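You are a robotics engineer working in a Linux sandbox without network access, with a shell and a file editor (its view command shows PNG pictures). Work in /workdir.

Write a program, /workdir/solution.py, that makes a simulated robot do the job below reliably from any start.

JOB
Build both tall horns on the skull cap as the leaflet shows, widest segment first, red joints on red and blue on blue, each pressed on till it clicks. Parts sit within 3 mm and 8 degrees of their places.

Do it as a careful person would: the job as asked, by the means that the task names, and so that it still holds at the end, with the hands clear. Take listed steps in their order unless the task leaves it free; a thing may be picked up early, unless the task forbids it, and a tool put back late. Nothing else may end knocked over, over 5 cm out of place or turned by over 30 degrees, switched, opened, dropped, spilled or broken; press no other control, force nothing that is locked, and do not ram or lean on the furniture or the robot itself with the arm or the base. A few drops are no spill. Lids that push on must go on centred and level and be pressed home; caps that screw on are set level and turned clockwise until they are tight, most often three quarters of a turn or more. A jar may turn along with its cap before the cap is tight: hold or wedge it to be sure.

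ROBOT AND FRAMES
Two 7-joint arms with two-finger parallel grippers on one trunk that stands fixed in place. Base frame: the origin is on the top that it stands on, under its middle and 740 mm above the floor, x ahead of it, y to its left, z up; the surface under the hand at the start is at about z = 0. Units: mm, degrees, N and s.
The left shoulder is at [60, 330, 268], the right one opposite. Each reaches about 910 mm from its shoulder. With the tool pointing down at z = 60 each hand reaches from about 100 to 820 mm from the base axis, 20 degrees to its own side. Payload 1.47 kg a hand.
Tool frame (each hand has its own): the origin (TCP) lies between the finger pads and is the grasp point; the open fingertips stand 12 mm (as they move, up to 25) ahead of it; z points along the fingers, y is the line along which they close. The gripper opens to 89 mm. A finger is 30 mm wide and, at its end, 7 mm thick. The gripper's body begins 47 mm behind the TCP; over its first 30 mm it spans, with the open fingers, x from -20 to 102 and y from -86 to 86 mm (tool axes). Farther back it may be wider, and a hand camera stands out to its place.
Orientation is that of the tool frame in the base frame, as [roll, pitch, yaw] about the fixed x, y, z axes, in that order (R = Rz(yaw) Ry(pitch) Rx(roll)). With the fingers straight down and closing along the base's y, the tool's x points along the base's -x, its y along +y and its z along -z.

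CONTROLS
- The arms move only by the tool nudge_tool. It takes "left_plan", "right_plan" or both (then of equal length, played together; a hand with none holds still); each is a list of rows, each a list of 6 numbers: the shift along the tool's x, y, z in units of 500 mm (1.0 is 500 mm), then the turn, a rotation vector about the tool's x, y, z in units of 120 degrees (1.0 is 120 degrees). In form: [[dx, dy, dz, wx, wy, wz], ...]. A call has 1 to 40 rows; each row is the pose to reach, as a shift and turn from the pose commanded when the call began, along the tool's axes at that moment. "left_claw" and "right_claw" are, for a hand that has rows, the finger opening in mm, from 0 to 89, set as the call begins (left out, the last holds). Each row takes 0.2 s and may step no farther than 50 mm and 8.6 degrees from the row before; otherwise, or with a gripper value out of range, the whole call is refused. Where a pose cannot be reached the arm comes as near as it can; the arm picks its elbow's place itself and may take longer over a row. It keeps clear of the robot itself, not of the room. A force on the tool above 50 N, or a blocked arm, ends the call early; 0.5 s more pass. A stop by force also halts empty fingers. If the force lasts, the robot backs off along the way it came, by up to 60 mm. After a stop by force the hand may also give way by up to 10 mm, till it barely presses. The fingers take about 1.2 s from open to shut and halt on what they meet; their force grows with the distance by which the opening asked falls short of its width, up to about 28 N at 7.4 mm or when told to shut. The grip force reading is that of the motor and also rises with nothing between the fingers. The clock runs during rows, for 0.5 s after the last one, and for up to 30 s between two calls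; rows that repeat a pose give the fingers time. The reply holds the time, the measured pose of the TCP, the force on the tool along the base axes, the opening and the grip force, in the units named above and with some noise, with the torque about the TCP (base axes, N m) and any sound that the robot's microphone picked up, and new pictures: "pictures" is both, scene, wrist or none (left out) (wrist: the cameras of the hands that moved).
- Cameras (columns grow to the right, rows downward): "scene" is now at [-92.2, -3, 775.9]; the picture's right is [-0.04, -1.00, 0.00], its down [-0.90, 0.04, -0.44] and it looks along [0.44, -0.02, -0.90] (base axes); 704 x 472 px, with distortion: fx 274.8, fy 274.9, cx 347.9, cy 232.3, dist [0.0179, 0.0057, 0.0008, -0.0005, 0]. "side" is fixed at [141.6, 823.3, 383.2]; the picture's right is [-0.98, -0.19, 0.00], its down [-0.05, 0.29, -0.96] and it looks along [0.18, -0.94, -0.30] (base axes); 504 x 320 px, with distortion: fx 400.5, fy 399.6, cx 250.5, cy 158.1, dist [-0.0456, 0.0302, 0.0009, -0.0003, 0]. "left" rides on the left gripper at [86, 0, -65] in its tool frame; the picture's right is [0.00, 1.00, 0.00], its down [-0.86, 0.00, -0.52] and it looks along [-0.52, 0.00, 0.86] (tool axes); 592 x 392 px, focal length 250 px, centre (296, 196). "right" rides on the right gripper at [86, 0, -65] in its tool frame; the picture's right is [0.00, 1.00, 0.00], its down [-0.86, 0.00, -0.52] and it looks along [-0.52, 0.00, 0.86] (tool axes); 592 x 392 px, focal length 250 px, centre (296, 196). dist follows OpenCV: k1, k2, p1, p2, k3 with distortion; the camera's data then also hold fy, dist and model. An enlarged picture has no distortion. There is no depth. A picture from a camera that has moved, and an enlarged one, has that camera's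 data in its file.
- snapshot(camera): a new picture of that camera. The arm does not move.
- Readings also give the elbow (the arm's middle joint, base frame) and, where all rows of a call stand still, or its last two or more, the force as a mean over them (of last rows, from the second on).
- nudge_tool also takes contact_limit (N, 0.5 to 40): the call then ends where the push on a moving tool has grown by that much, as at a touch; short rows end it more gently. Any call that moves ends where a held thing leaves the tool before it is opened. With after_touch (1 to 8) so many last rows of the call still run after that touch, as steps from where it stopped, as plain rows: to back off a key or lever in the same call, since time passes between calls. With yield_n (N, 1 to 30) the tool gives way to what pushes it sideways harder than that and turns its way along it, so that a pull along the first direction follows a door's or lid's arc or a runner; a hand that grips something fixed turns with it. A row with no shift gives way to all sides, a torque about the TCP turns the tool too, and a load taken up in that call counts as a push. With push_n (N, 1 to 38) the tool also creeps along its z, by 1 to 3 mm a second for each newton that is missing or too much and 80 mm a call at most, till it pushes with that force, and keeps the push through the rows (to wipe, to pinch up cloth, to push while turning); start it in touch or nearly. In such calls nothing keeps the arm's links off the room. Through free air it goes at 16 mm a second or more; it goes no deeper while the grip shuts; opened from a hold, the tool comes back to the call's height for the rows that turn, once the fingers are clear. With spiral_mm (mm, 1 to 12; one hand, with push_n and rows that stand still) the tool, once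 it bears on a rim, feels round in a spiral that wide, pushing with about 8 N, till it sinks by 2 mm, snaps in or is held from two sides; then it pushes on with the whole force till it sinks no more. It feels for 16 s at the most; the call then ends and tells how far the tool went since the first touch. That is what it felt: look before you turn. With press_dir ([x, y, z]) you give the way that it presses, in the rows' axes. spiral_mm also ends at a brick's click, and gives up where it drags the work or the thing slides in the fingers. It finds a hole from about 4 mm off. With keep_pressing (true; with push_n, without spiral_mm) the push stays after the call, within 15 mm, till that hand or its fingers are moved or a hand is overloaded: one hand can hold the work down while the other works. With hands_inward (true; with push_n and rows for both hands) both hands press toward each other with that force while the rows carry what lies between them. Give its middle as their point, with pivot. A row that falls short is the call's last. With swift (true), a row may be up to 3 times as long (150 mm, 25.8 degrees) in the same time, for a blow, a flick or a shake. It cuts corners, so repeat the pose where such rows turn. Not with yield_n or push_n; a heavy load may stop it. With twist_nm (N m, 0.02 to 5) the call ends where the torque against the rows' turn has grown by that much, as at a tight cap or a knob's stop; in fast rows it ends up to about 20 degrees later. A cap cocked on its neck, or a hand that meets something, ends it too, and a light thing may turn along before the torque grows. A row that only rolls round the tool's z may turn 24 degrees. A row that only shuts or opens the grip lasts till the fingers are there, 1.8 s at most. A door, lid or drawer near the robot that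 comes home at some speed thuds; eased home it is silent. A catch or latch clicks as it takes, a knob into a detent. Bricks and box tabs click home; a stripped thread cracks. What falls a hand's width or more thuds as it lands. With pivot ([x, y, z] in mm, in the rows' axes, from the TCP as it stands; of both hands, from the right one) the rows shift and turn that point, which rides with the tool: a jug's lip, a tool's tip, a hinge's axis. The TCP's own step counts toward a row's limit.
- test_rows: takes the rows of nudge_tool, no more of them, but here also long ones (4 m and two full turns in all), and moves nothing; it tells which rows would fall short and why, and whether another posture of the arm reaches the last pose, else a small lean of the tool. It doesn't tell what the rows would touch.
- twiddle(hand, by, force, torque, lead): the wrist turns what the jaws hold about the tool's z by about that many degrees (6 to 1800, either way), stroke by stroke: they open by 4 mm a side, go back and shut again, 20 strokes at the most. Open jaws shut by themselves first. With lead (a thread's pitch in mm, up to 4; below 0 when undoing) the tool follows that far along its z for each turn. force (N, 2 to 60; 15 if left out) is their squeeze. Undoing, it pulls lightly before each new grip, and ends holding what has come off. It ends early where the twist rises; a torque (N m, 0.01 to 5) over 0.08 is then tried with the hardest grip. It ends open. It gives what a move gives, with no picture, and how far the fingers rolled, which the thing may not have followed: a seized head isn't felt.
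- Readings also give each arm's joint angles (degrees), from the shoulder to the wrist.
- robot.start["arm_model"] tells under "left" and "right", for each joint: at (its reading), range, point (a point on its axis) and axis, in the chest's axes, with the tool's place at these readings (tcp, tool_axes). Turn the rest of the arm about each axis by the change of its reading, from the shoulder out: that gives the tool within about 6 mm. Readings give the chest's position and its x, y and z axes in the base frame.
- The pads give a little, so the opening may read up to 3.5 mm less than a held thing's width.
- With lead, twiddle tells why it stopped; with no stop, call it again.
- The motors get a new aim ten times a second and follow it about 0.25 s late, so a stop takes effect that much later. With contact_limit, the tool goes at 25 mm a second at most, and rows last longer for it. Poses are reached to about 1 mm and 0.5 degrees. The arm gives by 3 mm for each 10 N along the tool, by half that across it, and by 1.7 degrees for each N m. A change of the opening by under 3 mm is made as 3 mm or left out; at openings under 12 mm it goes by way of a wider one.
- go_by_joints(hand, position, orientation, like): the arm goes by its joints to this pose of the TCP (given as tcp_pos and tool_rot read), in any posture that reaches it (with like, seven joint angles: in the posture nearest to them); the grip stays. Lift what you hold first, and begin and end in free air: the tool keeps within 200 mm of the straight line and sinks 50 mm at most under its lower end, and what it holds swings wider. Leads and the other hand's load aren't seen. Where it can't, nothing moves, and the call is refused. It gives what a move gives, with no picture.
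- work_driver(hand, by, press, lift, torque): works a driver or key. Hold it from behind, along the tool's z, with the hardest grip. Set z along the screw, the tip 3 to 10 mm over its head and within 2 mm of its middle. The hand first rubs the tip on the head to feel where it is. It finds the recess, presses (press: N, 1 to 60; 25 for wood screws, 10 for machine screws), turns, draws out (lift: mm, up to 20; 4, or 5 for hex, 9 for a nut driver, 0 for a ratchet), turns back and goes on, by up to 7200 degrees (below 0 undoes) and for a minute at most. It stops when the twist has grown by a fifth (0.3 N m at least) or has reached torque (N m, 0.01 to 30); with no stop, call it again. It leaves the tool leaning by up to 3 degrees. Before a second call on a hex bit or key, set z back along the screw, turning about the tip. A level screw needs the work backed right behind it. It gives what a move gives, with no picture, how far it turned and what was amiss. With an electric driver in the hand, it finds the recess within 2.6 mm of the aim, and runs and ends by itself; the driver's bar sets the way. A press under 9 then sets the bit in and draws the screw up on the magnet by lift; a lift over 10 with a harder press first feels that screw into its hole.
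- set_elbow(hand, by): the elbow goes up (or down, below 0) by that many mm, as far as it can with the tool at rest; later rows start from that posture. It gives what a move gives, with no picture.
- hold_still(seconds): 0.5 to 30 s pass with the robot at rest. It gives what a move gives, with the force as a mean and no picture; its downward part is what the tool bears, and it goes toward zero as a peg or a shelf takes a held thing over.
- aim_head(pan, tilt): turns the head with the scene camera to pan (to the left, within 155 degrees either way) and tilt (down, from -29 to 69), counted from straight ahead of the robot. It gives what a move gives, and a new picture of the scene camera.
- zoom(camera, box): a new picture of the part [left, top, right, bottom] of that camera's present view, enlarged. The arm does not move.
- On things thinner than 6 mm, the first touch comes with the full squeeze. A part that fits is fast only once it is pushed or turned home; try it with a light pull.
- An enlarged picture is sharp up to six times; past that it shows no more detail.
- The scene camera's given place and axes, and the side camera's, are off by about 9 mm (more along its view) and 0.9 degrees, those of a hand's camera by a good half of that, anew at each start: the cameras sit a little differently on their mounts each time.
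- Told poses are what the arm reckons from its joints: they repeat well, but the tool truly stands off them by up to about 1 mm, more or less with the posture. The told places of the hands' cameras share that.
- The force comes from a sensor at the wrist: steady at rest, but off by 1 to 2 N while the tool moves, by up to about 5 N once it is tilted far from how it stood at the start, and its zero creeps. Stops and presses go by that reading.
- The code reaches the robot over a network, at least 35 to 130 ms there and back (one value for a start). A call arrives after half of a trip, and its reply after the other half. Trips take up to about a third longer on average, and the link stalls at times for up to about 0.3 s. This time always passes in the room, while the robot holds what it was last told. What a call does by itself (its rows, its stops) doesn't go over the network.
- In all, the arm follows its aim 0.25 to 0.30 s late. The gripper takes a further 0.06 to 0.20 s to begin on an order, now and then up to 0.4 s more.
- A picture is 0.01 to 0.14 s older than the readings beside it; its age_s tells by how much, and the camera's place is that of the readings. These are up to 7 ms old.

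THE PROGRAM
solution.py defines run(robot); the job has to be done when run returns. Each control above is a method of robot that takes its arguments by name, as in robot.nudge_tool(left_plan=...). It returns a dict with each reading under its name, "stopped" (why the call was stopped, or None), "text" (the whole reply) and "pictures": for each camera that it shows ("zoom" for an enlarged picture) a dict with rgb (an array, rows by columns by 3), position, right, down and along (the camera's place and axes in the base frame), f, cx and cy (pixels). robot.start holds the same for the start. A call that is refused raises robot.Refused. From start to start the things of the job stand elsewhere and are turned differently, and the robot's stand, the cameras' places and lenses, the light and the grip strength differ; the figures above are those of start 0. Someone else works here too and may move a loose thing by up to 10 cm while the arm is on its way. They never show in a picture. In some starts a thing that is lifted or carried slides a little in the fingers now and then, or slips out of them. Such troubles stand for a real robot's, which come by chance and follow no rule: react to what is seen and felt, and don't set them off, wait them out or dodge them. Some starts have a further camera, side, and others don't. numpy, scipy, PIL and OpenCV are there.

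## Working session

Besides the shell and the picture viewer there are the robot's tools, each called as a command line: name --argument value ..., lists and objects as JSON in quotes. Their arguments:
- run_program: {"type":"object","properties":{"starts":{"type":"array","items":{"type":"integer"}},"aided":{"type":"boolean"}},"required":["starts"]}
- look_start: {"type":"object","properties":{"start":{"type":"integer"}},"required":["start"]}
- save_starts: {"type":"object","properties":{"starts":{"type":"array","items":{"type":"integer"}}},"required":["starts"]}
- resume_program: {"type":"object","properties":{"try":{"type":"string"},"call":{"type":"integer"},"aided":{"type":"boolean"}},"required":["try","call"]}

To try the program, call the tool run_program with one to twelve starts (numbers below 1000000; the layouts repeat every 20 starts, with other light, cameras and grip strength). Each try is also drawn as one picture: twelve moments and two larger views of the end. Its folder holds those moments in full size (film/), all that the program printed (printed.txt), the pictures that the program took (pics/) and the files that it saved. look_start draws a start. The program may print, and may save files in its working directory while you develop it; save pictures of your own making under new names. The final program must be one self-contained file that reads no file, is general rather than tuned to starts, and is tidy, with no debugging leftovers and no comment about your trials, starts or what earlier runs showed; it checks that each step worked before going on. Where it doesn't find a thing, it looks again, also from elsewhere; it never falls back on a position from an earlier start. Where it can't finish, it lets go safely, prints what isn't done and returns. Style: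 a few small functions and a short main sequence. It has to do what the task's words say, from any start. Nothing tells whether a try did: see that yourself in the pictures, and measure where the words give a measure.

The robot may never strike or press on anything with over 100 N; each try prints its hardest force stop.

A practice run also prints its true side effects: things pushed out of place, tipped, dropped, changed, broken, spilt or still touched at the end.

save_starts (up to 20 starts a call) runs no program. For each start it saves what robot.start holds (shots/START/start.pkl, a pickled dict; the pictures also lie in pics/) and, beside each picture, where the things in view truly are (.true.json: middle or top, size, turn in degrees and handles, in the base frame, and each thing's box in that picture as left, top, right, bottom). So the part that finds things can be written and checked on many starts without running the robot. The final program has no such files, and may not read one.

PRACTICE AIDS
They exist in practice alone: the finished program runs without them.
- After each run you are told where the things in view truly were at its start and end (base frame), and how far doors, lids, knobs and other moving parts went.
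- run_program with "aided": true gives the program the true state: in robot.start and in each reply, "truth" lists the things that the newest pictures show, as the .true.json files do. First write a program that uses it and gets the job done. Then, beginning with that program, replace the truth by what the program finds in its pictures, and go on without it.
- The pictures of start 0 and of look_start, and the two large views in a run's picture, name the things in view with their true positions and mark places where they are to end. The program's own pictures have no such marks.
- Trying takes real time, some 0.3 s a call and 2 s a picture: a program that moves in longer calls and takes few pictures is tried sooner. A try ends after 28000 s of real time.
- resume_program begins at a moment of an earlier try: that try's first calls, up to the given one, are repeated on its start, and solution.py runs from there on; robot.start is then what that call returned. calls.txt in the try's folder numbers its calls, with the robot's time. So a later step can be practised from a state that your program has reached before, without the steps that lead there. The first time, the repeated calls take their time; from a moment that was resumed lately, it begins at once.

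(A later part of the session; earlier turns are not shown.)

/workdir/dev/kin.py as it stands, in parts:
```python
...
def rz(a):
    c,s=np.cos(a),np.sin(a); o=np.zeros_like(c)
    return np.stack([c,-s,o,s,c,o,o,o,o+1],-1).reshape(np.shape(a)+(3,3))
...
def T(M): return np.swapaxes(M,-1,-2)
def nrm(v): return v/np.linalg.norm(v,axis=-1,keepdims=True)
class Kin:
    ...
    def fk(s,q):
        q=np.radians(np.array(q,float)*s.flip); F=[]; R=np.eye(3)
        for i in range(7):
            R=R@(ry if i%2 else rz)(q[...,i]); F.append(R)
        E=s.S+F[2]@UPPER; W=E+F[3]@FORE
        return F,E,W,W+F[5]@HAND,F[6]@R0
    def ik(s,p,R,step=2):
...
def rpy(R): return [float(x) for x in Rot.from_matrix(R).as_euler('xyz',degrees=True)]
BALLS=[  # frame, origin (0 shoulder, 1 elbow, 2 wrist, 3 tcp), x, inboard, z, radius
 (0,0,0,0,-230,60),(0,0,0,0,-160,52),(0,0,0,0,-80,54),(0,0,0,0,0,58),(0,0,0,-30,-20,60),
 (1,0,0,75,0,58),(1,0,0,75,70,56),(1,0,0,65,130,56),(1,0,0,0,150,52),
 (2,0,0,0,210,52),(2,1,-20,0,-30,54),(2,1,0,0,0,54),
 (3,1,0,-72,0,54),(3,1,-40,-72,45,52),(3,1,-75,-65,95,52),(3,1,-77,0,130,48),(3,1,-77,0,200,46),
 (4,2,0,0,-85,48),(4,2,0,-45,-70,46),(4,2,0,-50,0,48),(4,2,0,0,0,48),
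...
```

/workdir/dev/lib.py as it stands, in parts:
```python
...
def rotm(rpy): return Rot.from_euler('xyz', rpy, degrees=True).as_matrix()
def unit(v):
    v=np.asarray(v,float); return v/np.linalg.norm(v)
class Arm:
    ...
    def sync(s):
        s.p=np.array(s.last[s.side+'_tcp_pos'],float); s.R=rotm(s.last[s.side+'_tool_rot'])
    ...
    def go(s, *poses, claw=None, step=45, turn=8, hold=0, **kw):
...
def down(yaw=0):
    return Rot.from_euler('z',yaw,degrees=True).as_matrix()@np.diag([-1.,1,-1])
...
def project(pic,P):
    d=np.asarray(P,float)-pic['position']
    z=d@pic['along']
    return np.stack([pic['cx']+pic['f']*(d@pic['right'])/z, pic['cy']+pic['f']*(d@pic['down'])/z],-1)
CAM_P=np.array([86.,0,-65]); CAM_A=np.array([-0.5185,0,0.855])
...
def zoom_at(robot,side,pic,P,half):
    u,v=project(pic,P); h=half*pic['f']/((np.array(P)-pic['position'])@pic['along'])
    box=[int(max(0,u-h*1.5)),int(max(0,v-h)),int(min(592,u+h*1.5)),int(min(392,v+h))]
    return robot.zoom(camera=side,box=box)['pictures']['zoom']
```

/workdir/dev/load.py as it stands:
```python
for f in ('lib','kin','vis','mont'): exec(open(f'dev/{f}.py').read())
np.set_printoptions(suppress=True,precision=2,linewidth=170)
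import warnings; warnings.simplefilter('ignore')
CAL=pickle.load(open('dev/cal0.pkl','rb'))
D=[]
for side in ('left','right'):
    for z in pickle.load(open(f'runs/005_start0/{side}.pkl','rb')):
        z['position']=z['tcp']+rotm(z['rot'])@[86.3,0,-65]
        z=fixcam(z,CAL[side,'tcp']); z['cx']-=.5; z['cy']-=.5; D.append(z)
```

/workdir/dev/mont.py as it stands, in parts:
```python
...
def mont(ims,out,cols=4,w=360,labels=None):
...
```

View /workdir/pics/m1.png

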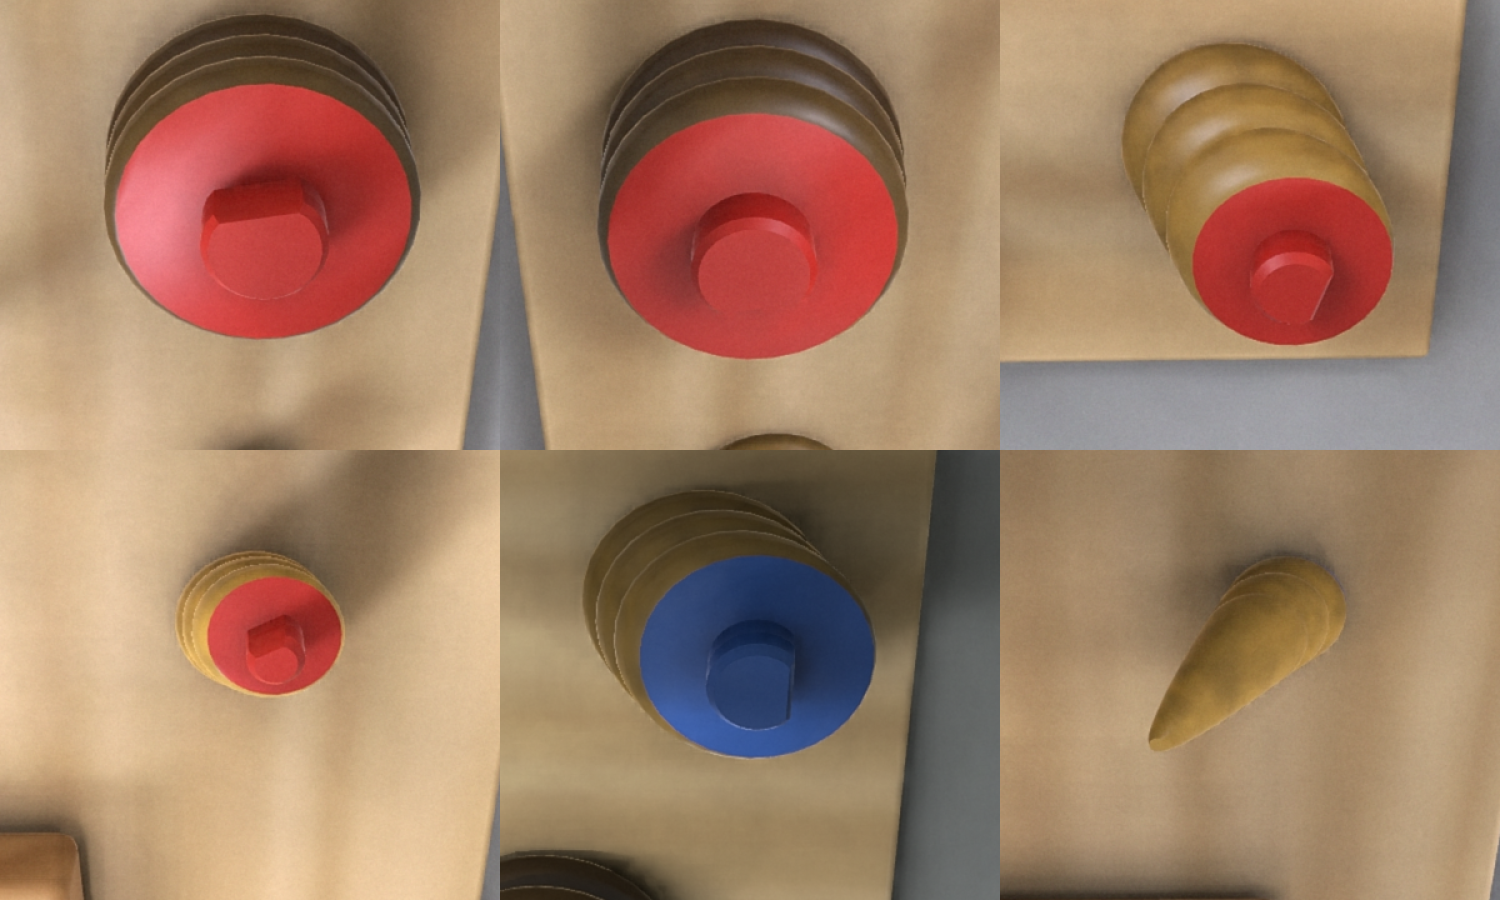

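```bash
cd /workdir; cat > dev/model.py <<'EOF'
class Shape:
    """r0,r1,bulge,sx,sy,qx,qy,h,pegr,flat,pegh,chamfer"""
    def __init__(s,v,mirror,tip=False):
        s.v=v; s.tip=tip
        r0,r1,b,sx,sy,qx,qy,s.h,s.pr,s.flat,s.ph,s.ch=v[:12]
        t=np.linspace(0,1,61); s.z=t*s.h
        if tip: s.r=np.interp(t,np.linspace(0,1,len(v)-12),v[12:])
        else: s.r=r0+(r1-r0)*t+b*np.abs(np.sin(3*np.pi*t))**v[12]
        s.c=np.c_[sx*t+qx*t*(t-1),mirror*(sy*t+qy*t*(t-1))]
        s.top=np.r_[s.c[-1],s.h]
        a=np.radians(np.arange(0,360,5.)); s.u=np.c_[np.cos(a),np.sin(a),0*a]
        s.P=np.c_[s.c,s.z][:,None]+s.r[:,None,None]*s.u
        s.N=s.u-np.array([0,0,1.])*(np.gradient(s.r,s.z)[:,None]+np.gradient(s.c,s.z,axis=0)@s.u[:,:2].T)[...,None]
    def inside(s,X,m=0.15):
        z=X[...,2]; d=np.hypot(X[...,0]-np.interp(z,s.z,s.c[:,0]),X[...,1]-np.interp(z,s.z,s.c[:,1]))
        body=(z>m)&(z<s.h-m)&(d<np.interp(z,s.z,s.r)-m)
        Y=X-s.top
        peg=(Y[...,2]>0)&(Y[...,2]<s.ph-m)&(Y[...,0]<s.flat-m)&(np.hypot(Y[...,0],Y[...,1])<np.minimum(s.pr,s.pr-s.ch+s.ph-Y[...,2])-m)
        return body|peg
    def edges(s,eye):
        """points, tangents, kind (0 body outline,1 face rim,2 peg top,3 peg base, 4 shoulder)"""
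        g=((eye-s.P)*s.N).sum(-1); out=[]
        for A,B,sel in ((np.s_[:-1],np.s_[1:],lambda a,b:(a<0)&(b>=0)),):
            k=sel(g[A],g[B]); w=(g[A][k]/(g[A][k]-g[B][k]))[:,None]
            P=s.P[A][k]*(1-w)+s.P[B][k]*w; N=s.N[A][k]*(1-w)+s.N[B][k]*w
            out.append((P,np.cross(N,eye-P),0))
        g2=np.roll(g,-1,1); k=(g*g2<0); k[1::2]=False; w=(g[k]/(g[k]-g2[k]))[:,None]
        P=s.P[k]*(1-w)+np.roll(s.P,-1,1)[k]*w; N=s.N[k]*(1-w)+np.roll(s.N,-1,1)[k]*w
        out.append((P,np.cross(N,eye-P),0))
        tg=np.cross([0,0,1.],s.u); k=g[0]>0
        out.append((s.P[0][k],tg[k],0))
        if not s.tip:
            out.append((s.P[-1],tg,1))
            for r,z,kind in ((s.pr-s.ch,s.ph,2),(s.pr,s.ph-s.ch,4),(s.pr,0,3)):
                k=(s.u[:,0]*r<s.flat); k[1::2]=False
                out.append((s.top+[0,0,z]+r*s.u[k],tg[k],kind))
                if kind!=4:
                    y=np.linspace(-.9,.9,15)*np.sqrt(max(r*r-s.flat**2,0.1))
                    out.append((s.top+np.c_[s.flat+0*y,y,z+0*y],np.tile([0,1.,0],(15,1)),kind+3))
        P,Tg=(np.concatenate([o[i] for o in out]) for i in (0,1)); kind=np.concatenate([np.full(len(o[0]),o[2]) for o in out])
        X=P[:,None]+nrm(eye-P)[:,None]*np.arange(0.6,60,0.8)[:,None]
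        ok=~s.inside(X).any(1)
        return P[ok],nrm(Tg[ok]),kind[ok]
def feat(rgb,sig=0.8):
    L=np.log(cv2.GaussianBlur(rgb.astype(np.float32),(0,0),sig)+15)
    return np.dstack([L.mean(2),1.5*(L[...,0]-L[...,1]),1.5*(L[...,1]-L[...,2])])
def measure(pic,F,P,Tg,rng):
    uv=project(pic,P); t=nrm(project(pic,P+0.1*Tg)-uv); n=np.c_[-t[:,1],t[:,0]]
    s=np.arange(-rng-1,rng+1.01,0.5)
    V=0
    for k in (-2,0,2):
        X=(uv[:,None]+n[:,None]*s[:,None]+k*t[:,None]).astype(np.float32)
        V=V+cv2.remap(F,X[...,0],X[...,1],cv2.INTER_LINEAR,borderMode=cv2.BORDER_REPLICATE)/3
    G=np.linalg.norm(V[:,4:]-V[:,:-4],axis=2); s=s[2:-2]
    i=np.clip((G*np.exp(-0.5*(s/rng)**2)).argmax(1),1,len(s)-2); j=np.arange(len(i))
    a,b,c=G[j,i-1],G[j,i],G[j,i+1]
    off=s[i]+0.5*np.clip(0.5*(a-c)/(a-2*b+c-1e-9),-1,1)
    return uv+n*off[:,None],n,b
EOF
cat > /tmp/shape.py <<'EOF'
exec(open('dev/load.py').read()); exec(open('dev/model.py').read())
import sys
faces=pickle.load(open('dev/faces.pkl','rb'))
init={0:[26,22.87,1.2,4,1,0,0,27,10,7,9,1.5,1],1:[23,20.6,1.2,7,3,0,0,27,9.3,6.5,9,1.5,1],2:[20.6,18.3,1.2,10,5,0,0,27,8.3,5.7,9,1.5,1],3:[18.3,15.9,1.2,13,7,0,0,27,7.2,5,8,1.5,1],4:[15.9,13.2,1.2,13,8,0,0,27,6,4,8,1.3,1],5:[13.2,10.2,1,10,9,0,0,27,4.7,3.2,8,1,1]}
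res={};ims=[]
for k in range(6):
    V=[z for z in D if z['what'][0]=='part' and z['what'][1] in (k,k+7) and z['what'][1]!=12]
    for z in V:
        i=z['what'][1]; z['F']=feat(z['rgb']); z['m']=-1 if i<7 else 1
        z['yaw']=z['what'][2]['yaw']+(180 if i<7 else 0); z['face']=faces[i][:3]
    v=np.array(init[k],float)
    x=np.r_[v,np.zeros(2*len(V)),0,0]
    def place(z,j,x,sh):
        R=rz(np.radians(z['yaw']+x[-1 if z['m']>0 else -2])); return R,z['face']+np.r_[x[13+2*j:15+2*j],0]-R@sh.top
    for it,rng in enumerate([10,8,6,5,4,3,3,2,2,2,2,2]):
        obs=[]
        for j,z in enumerate(V):
            sh=Shape(x[:13],z['m']); R,o=place(z,j,x,sh); P,Tg,kind=sh.edges(R.T@(z['position']-o))
            e,n,w=measure(z,z['F'],o+P@R.T,Tg@R.T,rng)
            # material coordinates
            t=np.clip(P[:,2]/sh.h,0,1); Y=P-sh.top
            u=nrm(P[:,:2]-np.c_[np.interp(t*sh.h,sh.z,sh.c[:,0]),np.interp(t*sh.h,sh.z,sh.c[:,1])])
            obs.append((e,n,np.minimum(w/0.08,1),kind,t,u,Y))
        def f(x):
            out=[]
            S={m:Shape(x[:13],m) for m in (1,-1)}
            for j,(z,(e,n,w,kind,t,u,Y)) in enumerate(zip(V,obs)):
                sh=S[z['m']]; R,o=place(z,j,x,sh); zz=t*sh.h
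                r=np.interp(zz,sh.z,sh.r); r=np.where(kind==2,sh.pr-sh.ch,np.where(kind>2,sh.pr,r))
                P=np.c_[np.c_[np.interp(zz,sh.z,sh.c[:,0]),np.interp(zz,sh.z,sh.c[:,1])]+r[:,None]*u,zz]
                P[:,2]+=np.select([(kind==2)|(kind==5),kind==4],[sh.ph,sh.ph-sh.ch],0)
                fl=kind>=5; P[fl,0]=sh.top[0]+sh.flat; P[fl,1]=sh.top[1]+Y[fl,1]
                out.append(w*((project(z,o+P@R.T)-e)*n).sum(1))
            return np.concatenate(out+[(x[:13]-v)*np.array([.3,1,1,.3,.3,2,2,30,.3,.3,.3,1,5]),x[13:-2]*3,x[-2:]*2])
        r=least_squares(f,x,loss='soft_l1',f_scale=0.5,max_nfev=6); x=r.x
    print(k,x[:13],x[-2:],np.median(np.abs(r.fun)).round(2)); res[k]=x[:13]
    for j in (0,3):
        z=V[j]; sh=Shape(x[:13],z['m']); R,o=place(z,j,x,sh); P,Tg,kind=sh.edges(R.T@(z['position']-o)); im=cv2.resize(z['rgb'],None,fx=2,fy=2)
        uv=project(z,o+P@R.T)*2+.5
        for p in uv: cv2.circle(im,(int(p[0]+.5),int(p[1]+.5)),2,(0,255,0),-1)
        c=uv.mean(0).astype(int); h=[300,300,280,260,230,200][k]; ims.append(im[max(0,c[1]-h):c[1]+h,max(0,c[0]-h):c[0]+h])
pickle.dump(res,open('dev/shapes.pkl','wb')); mont(ims,'pics/m1.png',4,380)
EOF
time python3 /tmp/shape.py
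```

```text
0 [25.65 22.32  0.51  2.07  0.63  3.4   5.96 27.01  9.61  6.07  9.    1.24 -0.  ] [-0.49  0.09] 0.46
1 [23.47 20.28  0.32  5.2   2.24  0.99  0.47 25.82  8.61  5.77  7.47 -0.    0.  ] [-0.08 -0.03] 0.52
2 [21.23 18.04  0.24  9.25  3.5   0.95  0.24 25.63  7.69  5.22  7.73  0.27  0.  ] [ 0.05 -0.08] 0.53
3 [18.77 15.49  0.37 12.16  4.96  0.85  0.08 25.85  6.69  3.87  7.8   1.21  0.  ] [ 0.05 -0.28] 0.43
4 [16.41 12.93  0.23 11.87  6.22  0.16  0.87 25.42  5.55  3.57  7.91  1.23  0.  ] [ 0.   -0.11] 0.45
5 [13.29  9.51  0.64  9.33  7.6  -3.11  1.53 26.33  4.04  2.93  9.57  0.1   0.  ] [0.19 0.  ] 0.54
real	0m8.698s
user	0m16.499s
sys	0m0.204s
```

View /workdir/pics/m1.png

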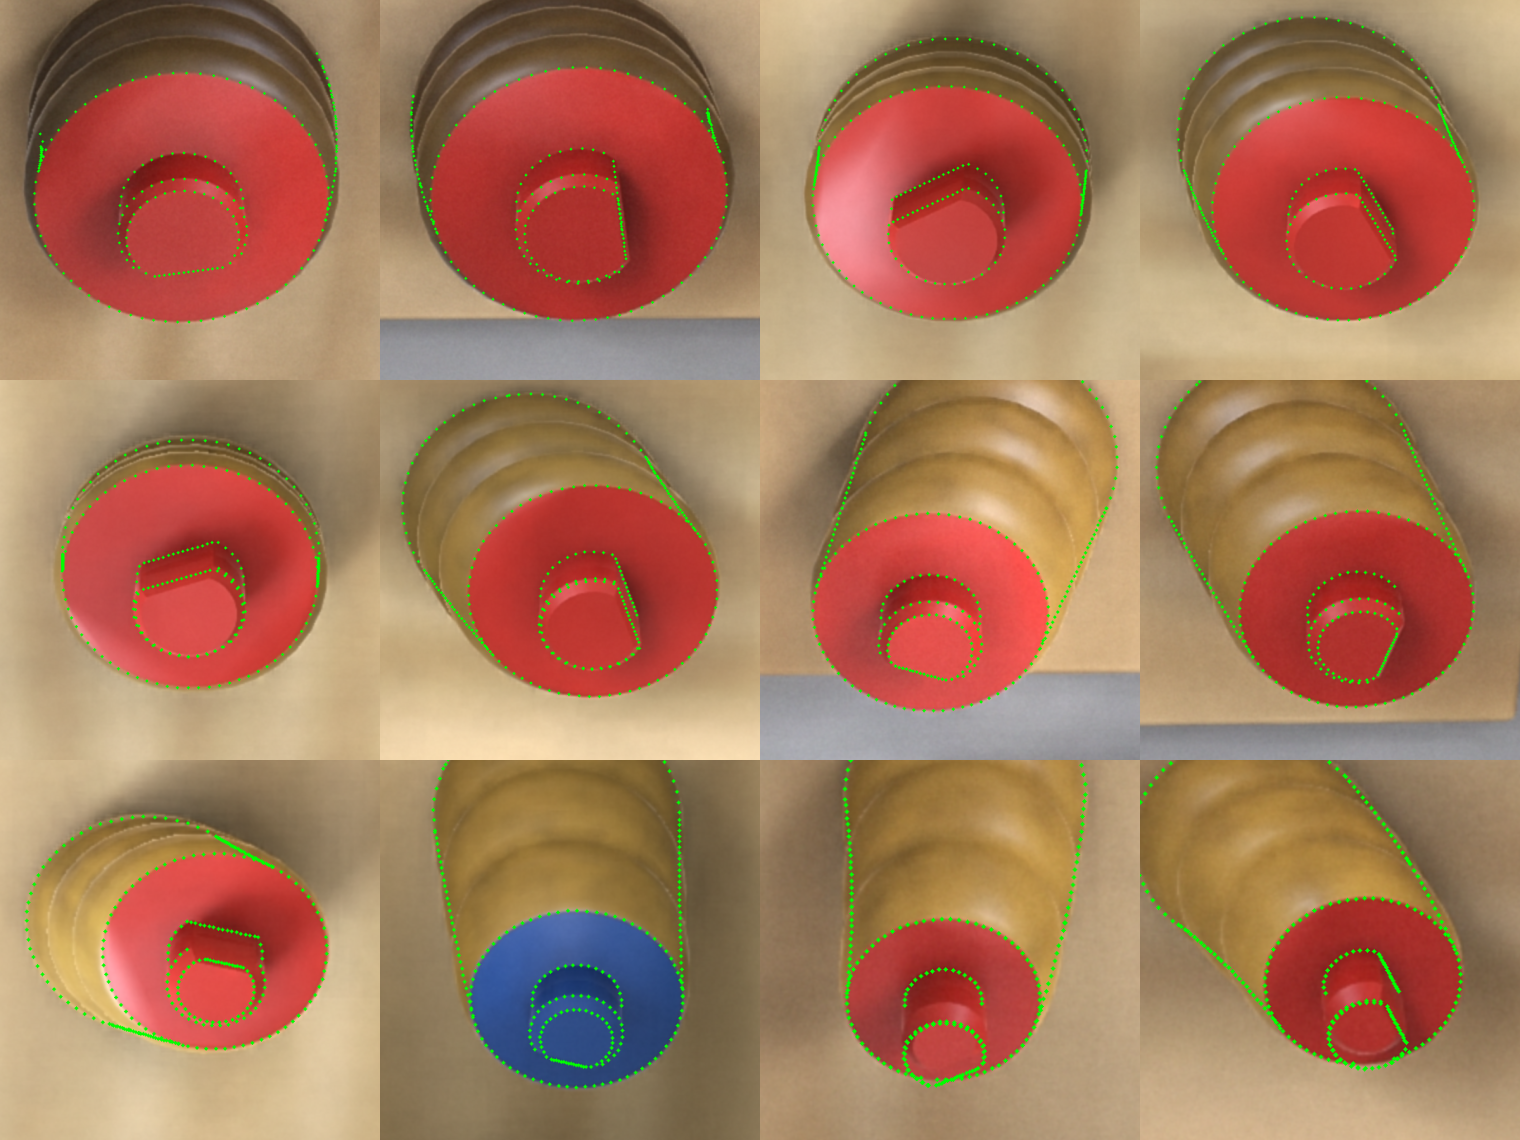

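```bash
cd /workdir; cat > dev/plan.py <<'EOF'
def hand_balls(opening):
    h=opening/2; tip=np.sqrt(55**2-(h-9)**2)-30
    B=[(0,0,-115,44),(-35,0,-115,28),(0,22,-75,30),(0,-22,-75,30),(86,0,-65,20),(55,0,-88,16)]
    for s in (1,-1):
        B+=[(x,s*(h+3),tip-6,6.5) for x in (-9,0,9)]+[(x,s*(h+6),tip-22,10) for x in (-6,6)]+[(0,s*(h+12),tip-42,17),(0,s*(h+22),tip-68,21)]
    return np.array(B,float)
def spheres(K,q,opening=89):
    F,E,W,t,R=K.fk(q); O=[K.S,E,W,t]; H=hand_balls(opening)
    A=np.stack([O[o]+F[f]@np.array([x,y*K.sg,z]) for f,o,x,y,z,r in BALLS],-2)
    return np.concatenate([A,t[...,None,:]+H[:,:3]@T(R)],-2), np.r_[[b[5] for b in BALLS],H[:,3]]
def apart(A,ra,B,rb):
    return (np.linalg.norm(A[...,:,None,:]-B[...,None,:,:],axis=-1)-ra[:,None]-rb).min((-1,-2))
class Room:
    def __init__(s,pts):
        pts=np.array(pts); s.far=pts[:,0].max()+52; s.y=(min(-330-135,pts[:,1].min()-128),max(465,pts[:,1].max()+128)); s.things={}
    def clear(s,K,q,opening,other,skip=()):
        B,r=spheres(K,q,opening); x,y,z=np.moveaxis(B,-1,0)
        c=[np.minimum(y-s.y[0],s.y[1]-y)-r+12]
        c.append(np.maximum((s.far+0.5*z-x)/1.12,np.minimum(z-275,s.far+225-x))-r+8)
        c.append(np.hypot(y,x+0.14*z)-r-35)
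        c.append(np.where(np.arange(len(r))>5,z-9-r+25,99))
        C=np.array([v for k,v in s.things.items() if k not in skip]).reshape(-1,4)
        if len(C):
            d=np.hypot(np.maximum(np.linalg.norm(B[...,None,:2]-C[:,:2],axis=-1)-C[:,2],0),np.maximum(z[...,None]-C[:,3],0)).min(-1)
            c.append(d-r+10)
        out=np.min([v.min(-1) for v in c],0)
        out=np.minimum(out,apart(B[...,17:,:],r[17:],B[...,:9,:],r[:9])+10)
        if other is not None: out=np.minimum(out,apart(B,r,*other)-5)
        return out
def nearest(Q,q):
    return Q[np.linalg.norm(Q[None]-q[:,None],axis=2).argmin(1)]
def postures(K,p,R):
    q=K.ik(np.array(p,float),R)
    return q[(np.abs(q[:,4])<80)&(np.abs(q[:,0])<120)&(np.abs(q[:,2])<120)&(q[:,3]<178)&(q[:,3]>15)&(np.abs(q[:,6])<165)]
PARKS=[(0,-30,0,110,0,100,-90),(-12,-35,20,105,10,108,-90),(-15,-25,0,105,0,100,-90),(100,10,-104,88,10,95,-90),(100,20,-110,80,15,95,-90),(5,-40,10,95,0,120,-90)]
class Hand(Arm):
    def __init__(s,robot,side,room):
        Arm.__init__(s,robot,side); s.K=Kin(side); s.room=room; s.opening=89
    @property
    def q(s): return np.array(s.last[s.side+'_joint angles'])
    def obstacle(s,q=None): return spheres(s.K,s.q if q is None else q,s.opening)
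    def station(s,poses,opening,other,skip):
        """postures at the first pose, with the least clearance on going on straight through the others"""
        Q=q=postures(s.K,*poses[0]); c=np.full(len(Q),40.)
        for p,R in poses:
            N=postures(s.K,p,R)
            if not len(N) or not len(Q): return Q[:0],c[:0]
            n=nearest(N,q); c=np.minimum(c,s.room.clear(s.K,n,opening,other,skip))-100*(np.abs(n-q).max(1)>45); q=n
        return Q,c
    def route(s,q0,Q,other):
        t=np.linspace(0,1,14)[:,None,None]
        c=s.room.clear(s.K,q0+(Q-q0)*t,s.opening,other)
        return np.where(c>=c[0]-1,np.maximum(c,20),c)[1:].min(0)
    def joints(s,q):
        p,R=s.K.fk(q)[3:]
        t0=s.last['clock']; q0=s.q
        r=s.robot.go_by_joints(hand=s.side,position=list(map(float,p)),orientation=rpy(R),like=list(map(float,q))); s.last=r; s.p=p; s.R=R
        if r['stopped'] or np.abs(s.q-q).max()>7: print('JOINTS',s.side,q.round(),s.q,r['stopped'])
        return r
    def travel(s,poses,opening,skip=()):
        other=s.other.obstacle(); best=None
        for z in (0,170,220,270,320):
            lift=(np.r_[s.p[:2],max(z,s.p[2])],s.R); top=(np.r_[poses[0][0][:2],max(z,poses[0][0][2])],poses[0][1])
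            N=postures(s.K,*lift)
            q0=s.q if lift[0][2]==s.p[2] else nearest(N,s.q[None])[0] if len(N) else None
            Q,c=s.station([top]+poses,opening,other,skip)
            if q0 is None or not len(Q): continue
            k=np.argsort(-(c-0.15*np.abs(Q[:,4])))[:24]; Q,c=Q[k],c[k]
            c=np.minimum(c,s.route(q0,Q,other)); score=np.minimum(c,32)-0.1*np.abs(Q[:,4])-0.02*np.abs(Q-q0)[:,:3].max(1)-z*0.01
            i=score.argmax()
            if best is None or score[i]>best[0]: best=(score[i],c[i],lift,Q[i],z)
            if c[i]>=20: break
        if best is None or best[1]<5: print('NO WAY',s.side,poses[0][0],best and best[1]); return False
        if best[1]<15: print('tight',best[1])
        if best[2][0][2]>s.p[2]: s.go(best[2])
        s.joints(best[3]); s.go(poses[0]); return True
    def park(s,avoid=None):
        P=np.array(PARKS,float); other=s.other.obstacle()
        c=np.minimum(s.room.clear(s.K,P,s.opening,other),20)
        if avoid is not None:
            B,r=spheres(s.K,P,s.opening); c=c+np.minimum(apart(B,r,*avoid),60)
        c=c+3*(np.abs(P-s.q).max(1)<8)
        c=c+10*np.minimum(s.route(s.q,P,other)-15,0)
        q=P[c.argmax()]
        if np.abs(q-s.q).max()>8: s.joints(q)
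    def cam(s):
        p=np.array(s.last[s.side+'_tcp_pos']);R=rotm(s.last[s.side+'_tool_rot']); a=R@unit(CAM_A)
        return dict(position=p+R@CAM_P,along=a,right=R[:,1],down=np.cross(a,R[:,1]),f=249.6,cx=296,cy=196)
    def shot(s,P,half):
        z=zoom_at(s.robot,s.side,s.cam(),P,half); z['tcp']=s.last[s.side+'_tcp_pos']; z['rot']=s.last[s.side+'_tool_rot']; z['side']=s.side
        return z
EOF
cat > /tmp/a.py <<'EOF'
for f in ('lib','kin','plan'): exec(open(f'dev/{f}.py').read())
np.set_printoptions(suppress=True,precision=0,linewidth=170)
import warnings; warnings.simplefilter('ignore')
class Rb: pass
rb=Rb(); rb.start=pickle.load(open('shots/0/start.pkl','rb'))
TR=[t for t in json.load(open('shots/0/pics/000_scene.true.json'))['things'] if 'jointed' in t['name']]
room=Room([t['centre'] for t in TR]); room.things={i:(*t['centre'][:2],max(t['size'][:2])/2,t['foot_top_z'][1]) for i,t in enumerate(TR)}
H={s:Hand(rb,s,room) for s in ('left','right')}
P=np.array(PARKS,float); K=H['right'].K
print(K.fk(P)[3],K.fk(P)[1],room.clear(K,P,89,None))
for i in range(20):
    st=pickle.load(open(f'shots/{i}/start.pkl','rb')); print(i,H['right'].route(np.array(st['right_joint angles']),P,None),H['left'].route(np.array(st['left_joint angles']),P,None))
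ang=[17,23,21,22,27,39,80]
for i,t in enumerate(TR):
    m=-1 if i<7 else 1; a=t['yaw']+(180 if i<7 else 0)+m*ang[i%7]; out=[]
    for s,o in (('left','right'),('right','left')):
        for flip in (0,180):
            R=down(a+180+flip); p=np.r_[t['centre'][:2],37.]
            cs=[H[s].station([(p+[0,0,80],R),(p,R)],max(t['size'][:2])+14,H[o].obstacle(q),(i,))[1] for q in P]
            out.append(np.array([c.max() if len(c) else -99 for c in cs]).astype(int))
    print(i,t['centre'][:2],*out)
EOF
time python3 /tmp/a.py
```

```text
[[ 359. -330.  437.]
 [ 312. -224.  467.]
 [ 373. -414.  445.]
 [ 513. -294.  413.]
 [ 523. -275.  488.]
 [ 236. -259.  544.]] [[ -41. -330.  548.]
 [ -61. -286.  536.]
 [ -14. -310.  556.]
 [ 104. -283.  559.]
 [  94. -239.  549.]
 [ -89. -334.  526.]] [ 23.  60. -11.  52.  78.  21.]
0 [  4.  13. -11.  24.  14.  -1.] [ 20.  20.  20.  20.  20. -58.]
1 [-11.  -6. -11.  20.  20. -17.] [20. 20. 20. 20. 20. 20.]
2 [-11.  -8. -11.  20.  20. -16.] [-86. -87. -84.  20.  20. -92.]
3 [-14. -11. -11.  20.  20. -19.] [ 20.  20.  20.  20.  20. -67.]
4 [ 20.  20. -11. -19. -15.  20.] [20. 20. 20. 20. 20. 20.]
5 [ -6.  20. -11.  -5.  20.  -9.] [20. 20. 20. 20. 20. 20.]
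6 [-10.  20. -11.  20.  20. -14.] [-31. -29. -27.  20.  20. -38.]
7 [ 23.  50. -11. -31. -43.  21.] [ 13.  29. -13.  40.  29.  11.]
8 [20. 20. 20. 20. 20. 20.] [ 20.  20.  20.  20.  20. -50.]
9 [ -1.   6. -11.  21.  13.  -7.] [20. 20. 20. 20. 20. 20.]
10 [-11.  -6. -11.  20.  20. -18.] [20. 20. 20. 20. 20. 20.]
11 [ 20.  20. -11. -15. -11. -10.] [-70. -70.  20.  20.  20. -75.]
12 [ -6.  20. -11.  -6.  20.  -9.] [-101. -102. -100.   20.   20. -105.]
13 [ 20.  20. -11. -16. -13.  20.] [-64. -64. -62.  20.  20. -70.]
14 [ -7.  -2. -11.  20.  20. -13.] [20. 20. 20. 20. 20. 20.]
15 [-16. -13. -12.  20.  20. -22.] [20. 20. 20. 20. 20. 20.]
16 [-12.  20. -11.  20.  20. -16.] [-50. -49.  20.  20.  20. -55.]
17 [-10.  -8. -11.  20.  20. -15.] [20. 20. 20. 20. 20. 20.]
18 [ -6.  20. -11.  -7.  20.  -9.] [ 20.  20.  20.  20.  20. -31.]
19 [-14. -12. -11.  20.  20. -20.] [20. 20. 20. 20. 20. 20.]
0 [365.0, 230.0] [23 23 23 23 23 23] [23 23 23 23 23 23] [23 23 23 23 23 23] [23 23 23 23 23 23]
1 [274.0, 281.0] [17 17 17 17 17 17] [17 17 17 17 17 17] [17 17 17 17 17 17] [17 17 17 17 17 17]
2 [194.0, 164.0] [4 4 4 4 4 4] [4 4 4 4 4 4] [22 22 22 22 22 22] [22 22 22 22 22 22]
3 [363.0, 320.0] [32 32 32 32 32 32] [32 32 32 32 32 32] [22 32 32 32 32 32] [22 32 32 32 32 32]
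4 [195.0, 254.0] [-99 -99 -99 -99 -99 -99] [-99 -99 -99 -99 -99 -99] [25  9  6 14 14 28] [25  9  6 14 14 28]
5 [361.0, 144.0] [22 22 22 22 22 22] [22 22 22 22 22 22] [22 22 22 22 22 22] [22 22 22 22 22 22]
6 [283.0, 183.0] [29 29 29 29 29 29] [29 29 29 29 29 29] [29 29 29 29 29 29] [29 29 29 29 29 29]
7 [275.0, -300.0] [21 32 32 32 32 32] [21 32 32 32 32 32] [21 21 21 21 21 21] [21 21 21 21 21 21]
8 [361.0, -161.0] [26 26 26 26 26 26] [26 26 26 26 26 26] [26 26 26 26 26 26] [26 26 26 26 26 26]
9 [361.0, -339.0] [-99 -99 -99 -99 -99 -99] [-99 -99 -99 -99 -99 -99] [29 29 29 29 29 29] [29 29 29 29 29 29]
10 [278.0, -210.0] [24 24 24 24 24 24] [24 24 24 24 24 24] [24 24 24 24 24 24] [24 24 24 24 24 24]
11 [366.0, -255.0] [26 26 26 26 26 26] [26 26 26 26 26 26] [26 26 26 26 26 26] [26 26 26 26 26 26]
12 [194.0, -274.0] [22 10  6  3  3 22] [22 10  6  3  3 22] [-99 -99 -99 -99 -99 -99] [-99 -99 -99 -99 -99 -99]
13 [200.0, -181.0] [29 29 29 29 29 29] [29 29 29 29 29 29] [-21 -21 -21 -21 -21 -21] [-21 -21 -21 -21 -21 -21]
real	0m4.616s
user	0m4.242s
sys	0m0.479s
```

```bash
cd /workdir; cat > dev/e4.py <<'EOF'
SH=[(2.1,0.6),(5.2,2.2),(9.25,3.5),(12.2,5),(11.9,6.2),(9.3,7.6),(2,18)]
RB=[27,24.5,22,19.7,17.2,14.3,11.5]
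FACE={0:(365.75,232.32),1:(274.2,285.91),2:(195.09,170.4),3:(369.28,325.48),4:(200.82,260.86),5:(363.33,152.1),7:(276.13,-301.91),8:(363.99,-163.73),9:(363.45,-344.18),10:(279.53,-219.02),11:(368.17,-263.56)}
def brief(H,t,r):
    s=H.side; extra=[l for l in r['text'].split('\n') if not l.startswith(('left_','right_','clock','chest','head','left joints','right joints'))]
    print(' ',t,r['clock'],r[s+'_tcp_pos'],r[s+'_tool_rot'],'F',r[s+'_wrist_force'],r[s+'_moment'],'w',r[s+'_width'],r[s+'_grasp_force'],extra)
def choose(hands,pick,place,opening,skip):
    best=None
    for H in hands:
        for turn,pref in ((0,0),(180,0)):
            Z=rz(np.radians(turn)); A=(pick[0],Z@pick[1]); B=(place[0],Z@place[1])
            up=lambda P:[(P[0]+[0,0,80],P[1]),P]
            cs=[]
            for q in PARKS:
                o=H.other.obstacle(np.array(q,float))
                a=H.station(up(A),opening,o,skip)[1]; b=H.station(up(B),opening,o,skip)[1]
                cs.append(min(a.max(),b.max()) if len(a) and len(b) else -99)
            sc=min(max(cs),20)-np.linalg.norm(pick[0][:2]-H.K.S[:2])/200+3*(np.linalg.norm(pick[0][:2]-H.K.S[:2])>260)+ (turn==pick[2])*2
            if best is None or sc>best[0]: best=(sc,H,A,B,cs)
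    return best[1:]
def run(robot):
    TR=[t for t in robot.start['truth'] if 'jointed' in t['name']]
    room=Room([t['centre'] for t in TR]); room.things={i:(*t['centre'][:2],max(t['size'][:2])/2,t['foot_top_z'][1]) for i,t in enumerate(TR)}
    room.things.update({('cap',k):(260,-10+k*45,70,32) for k in (-1,0,1)})
    L,R=Hand(robot,'left',room),Hand(robot,'right',room); L.other,R.other=R,L
    R.park(); L.park(); data=[]
    top={-1:np.array([260,36,55.4]),1:np.array([260,-56,55.4])}
    for m in top: room.things['horn',m,-1]=(*top[m][:2],30,65)
    for k in range(7):
      for m in (-1,1):
        i=k+7*(m>0); t=TR[i]; yaw=t['yaw']+(180 if m<0 else 0); gy=-90*m
        sh=np.array([SH[k][0],m*SH[k][1],0]); Z=rz(np.radians(yaw)); G=rz(np.radians(gy))
        if i in FACE: base=np.r_[FACE[i],9.4]-Z@sh
        elif k==5: base=np.r_[t['centre'][:2],9.4]-Z@[3.3,m*2.1,0]
        else: base=np.r_[t['centre'][:2],9.4]-Z@[0,m*4.5,0]
        ang=np.degrees(np.arctan2(sh[1],sh[0])); off=0.25*sh*(1 if k<6 else .4)+[0,0,27.5]
        opening=2*RB[k]+14; skip=[i]+[('horn',m,j) for j in range(-1,k)]
        H,A,B,cs=choose((L,R),(base+Z@off,down(yaw+ang+180),0 if m>0 else 180),(top[m]+G@off,down(gy+ang+180)),opening,skip)
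        print('PART',k,m,H.side,np.round(cs),A[0].round(1),B[0].round(1))
        O=H.other
        P=np.array(PARKS,float); sc=np.minimum(cs,20)+np.minimum(O.route(O.q,P,H.obstacle()),15)*3+3*(np.abs(P-O.q).max(1)<8)
        if O.p[2]<330: O.go((np.r_[O.p[:2],max(O.p[2],top[m][2]+130)],O.R)); sc=np.minimum(cs,20)+np.minimum(O.route(O.q,P,H.obstacle()),15)*3
        if np.abs(P[sc.argmax()]-O.q).max()>8: O.joints(P[sc.argmax()])
        up=np.array([0,0,1.])
        if not H.travel([(A[0]+80*up,A[1]),A],opening,skip): return
        H.go((A[0]+30*up,A[1]),claw=opening,hold=3); H.opening=opening
        brief(H,'down',H.go(A,contact_limit=6))
        brief(H,'grip',H.go((H.p,H.R),claw=0,hold=4))
        del room.things[i]
        brief(H,'lift',H.go((A[0]+60*up,A[1]),step=20))
        z=H.shot(H.p-12*up,36); z['what']=('held',i); z['truth']=H.last.get('truth'); z['base']=A[1].T@(base-A[0]); z['Z']=A[1].T@Z; data.append(z)
        if not H.travel([(B[0]+80*up,B[1]),B],opening,skip): return
        z=H.shot(top[m],36); z['what']=('target',i); data.append(z)
        z=H.shot(H.p-12*up,36); z['what']=('held2',i); z['base']=A[1].T@(base-A[0]); z['Z']=A[1].T@Z; data.append(z)
        brief(H,'near',H.go((B[0]+14*up,B[1]),step=20,hold=2))
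        brief(H,'touch',H.go((B[0]-3*up,B[1]),contact_limit=4,step=2))
        brief(H,'spiral',H.go((H.p,H.R),hold=3,push_n=30,spiral_mm=3)); H.sync()
        z=H.shot(H.p-12*up,36); z['what']=('pressed',i); data.append(z)
        brief(H,'open',H.go((H.p,H.R),claw=opening,hold=3))
        r=H.go((H.p+80*up,H.R),step=20,pictures='wrist')
        z=H.shot(top[m]+20*up,42); z['what']=('after',i); data.append(z)
        c=[t for t in r['truth'] if 'jointed' in t['name'] and np.linalg.norm(np.array(t['centre'])-top[m]-15*up)<30]
        print('  truth',[(t['centre'],t['yaw'],t['tilt'],t['foot_top_z']) for t in c],'want',top[m])
        pickle.dump(data,open('data.pkl','wb'))
        room.things['horn',m,k]=(*(top[m]+G@sh/2)[:2],RB[k]+6,top[m][2]+(36 if k<6 else 55))
        top[m]=top[m]+G@sh+27*up
      if k==LAST: return
LAST=1
EOF
cat dev/lib.py dev/kin.py dev/plan.py dev/e4.py > solution.py
```

```text
(no output)
```

run_program --starts '[0]' --aided true

```text
start 0: the program ran to its end; ended at 65 s after 40 calls; force stops 0; side effects: none; picture: runs/006_start0/film.png
truly, at the start (base frame, mm): red-jointed horn segment middle [365.0, 230.0, 27.0], turned -81.0 degrees; red-jointed horn segment middle [274.0, 281.0, 27.0], turned -62.0 degrees; red-jointed horn segment middle [194.0, 164.0, 27.0], turned -71.0 degrees; red-jointed horn segment middle [363.0, 320.0, 26.0], turned -109.0 degrees; red-jointed horn segment middle [195.0, 254.0, 26.0], turned -104.0 degrees; red-jointed horn segment middle [361.0, 144.0, 26.0], turned -64.0 degrees; red-jointed horn tip middle [283.0, 183.0, 36.0], turned -125.0 degrees; blue-jointed horn segment middle [275.0, -300.0, 27.0], turned -67.0 degrees; blue-jointed horn segment middle [361.0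, -161.0, 27.0], turned -69.0 degrees; blue-jointed horn segment middle [361.0, -339.0, 27.0], turned -92.0 degrees; blue-jointed horn segment middle [278.0, -210.0, 26.0], turned -104.0 degrees; blue-jointed horn segment middle [366.0, -255.0, 26.0], turned -105.0 degrees; blue-jointed horn segment middle [194.0, -274.0, 26.0], turned -107.0 degrees; blue-jointed horn tip middle [200.0, -181.0, 36.0], turned -94.0 degrees; tall horn leaflet middle [543.0, -53.0, 133.0], turned -96.0 degrees; skull cap middle [260.0, -10.0, 37.0], turned -90.0 degrees
truly, at the end (base frame, mm): red-jointed horn segment middle [259.0, 36.0, 73.0], turned -90.0 degrees; red-jointed horn segment middle [274.0, 281.0, 27.0], turned -62.0 degrees; red-jointed horn segment middle [194.0, 164.0, 27.0], turned -71.0 degrees; red-jointed horn segment middle [363.0, 319.0, 26.0], turned -109.0 degrees; red-jointed horn segment middle [195.0, 254.0, 26.0], turned -104.0 degrees; red-jointed horn segment middle [361.0, 144.0, 26.0], turned -64.0 degrees; red-jointed horn tip middle [283.0, 183.0, 36.0], turned -125.0 degrees; blue-jointed horn segment middle [259.0, -56.0, 73.0], turned -90.0 degrees; blue-jointed horn segment middle [361.0, -161.0, 27.0], turned -69.0 degrees; blue-jointed horn segment middle [361.0, -339.0, 27.0], turned -92.0 degrees; blue-jointed horn segment middle [278.0, -210.0, 26.0], turned -104.0 degrees; blue-jointed horn segment middle [366.0, -255.0, 26.0], turned -105.0 degrees; blue-jointed horn segment middle [194.0, -274.0, 26.0], turned -107.0 degrees; blue-jointed horn tip middle [200.0, -181.0, 36.0], turned -94.0 degrees; tall horn leaflet middle [543.0, -53.0, 133.0], turned -96.0 degrees
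 force on the tool changed by as much as was asked; the commanded pose now lies on the row's line, as far along as the tool got"]
stopped stopped in row 4 (left hand): it sank and bears again, or is held from two sides; the commanded pose is now the measured one
  spiral 29.2 [259.2, 35.7, 82.9] [-179.3, 0.4, -105.9] F [0.0, 0.4, 0.4] [0.02, 0.05, 0.04] w 52.7 28.0 ['the left tool went since the first touch: [-1.3, 0.1, -1.4]', 'heard: snap', 'stopped in row 4 (left hand): it sank and bears again, or is held from two sides; the commanded pose is now the measured one']
  open 31.0 [259.1, 35.7, 82.9] [-179.3, 0.4, -105.9] F [0.0, 0.0, 0.1] [0.0, 0.0, 0.0] w 68.4 0.1 []
  truth [([259.0, 36.0, 73.0], -90.0, 0, [55.0, 91.0])] want [260.   36.   55.4]
PART 0 1 left [22. 32. 32. 32. 32. 32.] [ 275.1 -300.6   36.9] [260.2 -56.5  82.9]
  down 39.6 [275.2, -300.3, 37.0] [180.0, 0.1, -50.9] F [-0.4, -0.4, 0.2] [0.06, -0.07, 0.0] w 68.4 0.1 []
  grip 41.8 [275.3, -300.5, 37.3] [180.0, 0.1, -50.9] F [-0.1, -0.2, 0.6] [0.03, -0.04, 0.0] w 52.7 27.6 []
  lift 43.1 [275.0, -300.2, 96.1] [180.0, 0.1, -50.9] F [0.0, -0.1, -0.4] [0.02, 0.0, 0.0] w 52.7 27.7 []
  near 47.9 [259.9, -56.5, 96.8] [-179.9, 0.0, -73.8] F [0.0, -0.3, -0.4] [0.05, -0.01, 0.0] w 52.7 27.2 []
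stopped stopped in row 9 (left hand): the force on the tool changed by as much as was asked; the commanded pose now lies on the row's line, as far along as the tool got
  touch 50.3 [259.9, -56.7, 83.8] [-179.9, 0.0, -73.8] F [-0.6, 0.1, 0.9] [0.03, -0.05, 0.01] w 52.7 27.5 ["stopped in row 9 (left hand): the force on the tool changed by as much as was asked; the commanded pose now lies on the row's line, as far along as the tool got"]
stopped stopped in row 4 (left hand): it sank and bears again, or is held from two sides; the commanded pose is now the measured one
  spiral 58.2 [258.5, -56.5, 82.4] [-179.4, -0.7, -73.8] F [-0.2, -0.5, 0.4] [0.02, -0.01, 0.0] w 52.7 28.0 ['the left tool went since the first touch: [-1.6, 0.3, -1.3]', 'heard: snap', 'stopped in row 4 (left hand): it sank and bears again, or is held from two sides; the commanded pose is now the measured one']
  open 60.0 [258.5, -56.5, 82.4] [-179.4, -0.7, -73.8] F [-0.2, 0.0, 0.1] [0.0, -0.03, 0.0] w 67.7 0.0 []
  truth [([259.0, -56.0, 73.0], -90.0, 0, [55.0, 91.0])] want [260.  -56.   55.4]
PART 1 -1 right [19. 19. 19. 19. 19. 19.] [274.6 281.7  36.9] [261.2  39.4 109.9]
NO WAY right [274.57407557 281.69187631 116.9       ] 2.534104097319684
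```

```bash
cd /workdir; cat runs/$(ls runs | tail -1)/printed.txt | cut -c1-420 | head -32
```

```text
PART 0 -1 left [23. 23. 23. 23. 23. 23.] [365.6 230.7  36.9] [260.2  36.5  82.9]
  down 11.3 [365.6, 230.6, 37.0] [180.0, -0.1, -97.2] F [-0.2, -0.2, -0.1] [0.02, -0.03, 0.0] w 68.0 0.1 []
  grip 13.4 [365.5, 230.6, 37.0] [-179.9, -0.1, -97.0] F [0.1, -0.1, 0.3] [0.05, 0.01, 0.0] w 52.7 27.6 []
  lift 14.8 [365.7, 230.7, 96.8] [-179.9, -0.1, -97.0] F [-0.1, -0.3, -0.3] [0.04, -0.01, 0.0] w 52.7 27.6 []
  near 19.5 [259.9, 37.3, 97.1] [-179.9, -0.1, -105.7] F [0.0, -0.4, -0.6] [0.06, 0.0, 0.0] w 52.7 26.9 []
stopped stopped in row 9 (left hand): the force on the tool changed by as much as was asked; the commanded pose now lies on the row's line, as far along as the tool got
  touch 21.8 [260.0, 36.1, 84.6] [-179.9, -0.2, -105.7] F [0.2, -0.1, 0.7] [0.01, 0.04, 0.0] w 52.7 27.5 ["stopped in row 9 (left hand): the force on the tool changed by as much as was asked; the commanded pose now lies on the row's line, as far along as the tool got"]
stopped stopped in row 4 (left hand): it sank and bears again, or is held from two sides; the commanded pose is now the measured one
  spiral 29.2 [259.2, 35.7, 82.9] [-179.3, 0.4, -105.9] F [0.0, 0.4, 0.4] [0.02, 0.05, 0.04] w 52.7 28.0 ['the left tool went since the first touch: [-1.3, 0.1, -1.4]', 'heard: snap', 'stopped in row 4 (left hand): it sank and bears again, or is held from two sides; the commanded pose is now the measured one']
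  open 31.0 [259.1, 35.7, 82.9] [-179.3, 0.4, -105.9] F [0.0, 0.0, 0.1] [0.0, 0.0, 0.0] w 68.4 0.1 []
  truth [([259.0, 36.0, 73.0], -90.0, 0, [55.0, 91.0])] want [260.   36.   55.4]
PART 0 1 left [22. 32. 32. 32. 32. 32.] [ 275.1 -300.6   36.9] [260.2 -56.5  82.9]
  down 39.6 [275.2, -300.3, 37.0] [180.0, 0.1, -50.9] F [-0.4, -0.4, 0.2] [0.06, -0.07, 0.0] w 68.4 0.1 []
  grip 41.8 [275.3, -300.5, 37.3] [180.0, 0.1, -50.9] F [-0.1, -0.2, 0.6] [0.03, -0.04, 0.0] w 52.7 27.6 []
  lift 43.1 [275.0, -300.2, 96.1] [180.0, 0.1, -50.9] F [0.0, -0.1, -0.4] [0.02, 0.0, 0.0] w 52.7 27.7 []
  near 47.9 [259.9, -56.5, 96.8] [-179.9, 0.0, -73.8] F [0.0, -0.3, -0.4] [0.05, -0.01, 0.0] w 52.7 27.2 []
stopped stopped in row 9 (left hand): the force on the tool changed by as much as was asked; the commanded pose now lies on the row's line, as far along as the tool got
  touch 50.3 [259.9, -56.7, 83.8] [-179.9, 0.0, -73.8] F [-0.6, 0.1, 0.9] [0.03, -0.05, 0.01] w 52.7 27.5 ["stopped in row 9 (left hand): the force on the tool changed by as much as was asked; the commanded pose now lies on the row's line, as far along as the tool got"]
stopped stopped in row 4 (left hand): it sank and bears again, or is held from two sides; the commanded pose is now the measured one
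  spiral 58.2 [258.5, -56.5, 82.4] [-179.4, -0.7, -73.8] F [-0.2, -0.5, 0.4] [0.02, -0.01, 0.0] w 52.7 28.0 ['the left tool went since the first touch: [-1.6, 0.3, -1.3]', 'heard: snap', 'stopped in row 4 (left hand): it sank and bears again, or is held from two sides; the commanded pose is now the measured one']
  open 60.0 [258.5, -56.5, 82.4] [-179.4, -0.7, -73.8] F [-0.2, 0.0, 0.1] [0.0, -0.03, 0.0] w 67.7 0.0 []
  truth [([259.0, -56.0, 73.0], -90.0, 0, [55.0, 91.0])] want [260.  -56.   55.4]
PART 1 -1 right [19. 19. 19. 19. 19. 19.] [274.6 281.7  36.9] [261.2  39.4 109.9]
NO WAY right [274.57407557 281.69187631 116.9       ] 2.534104097319684
```

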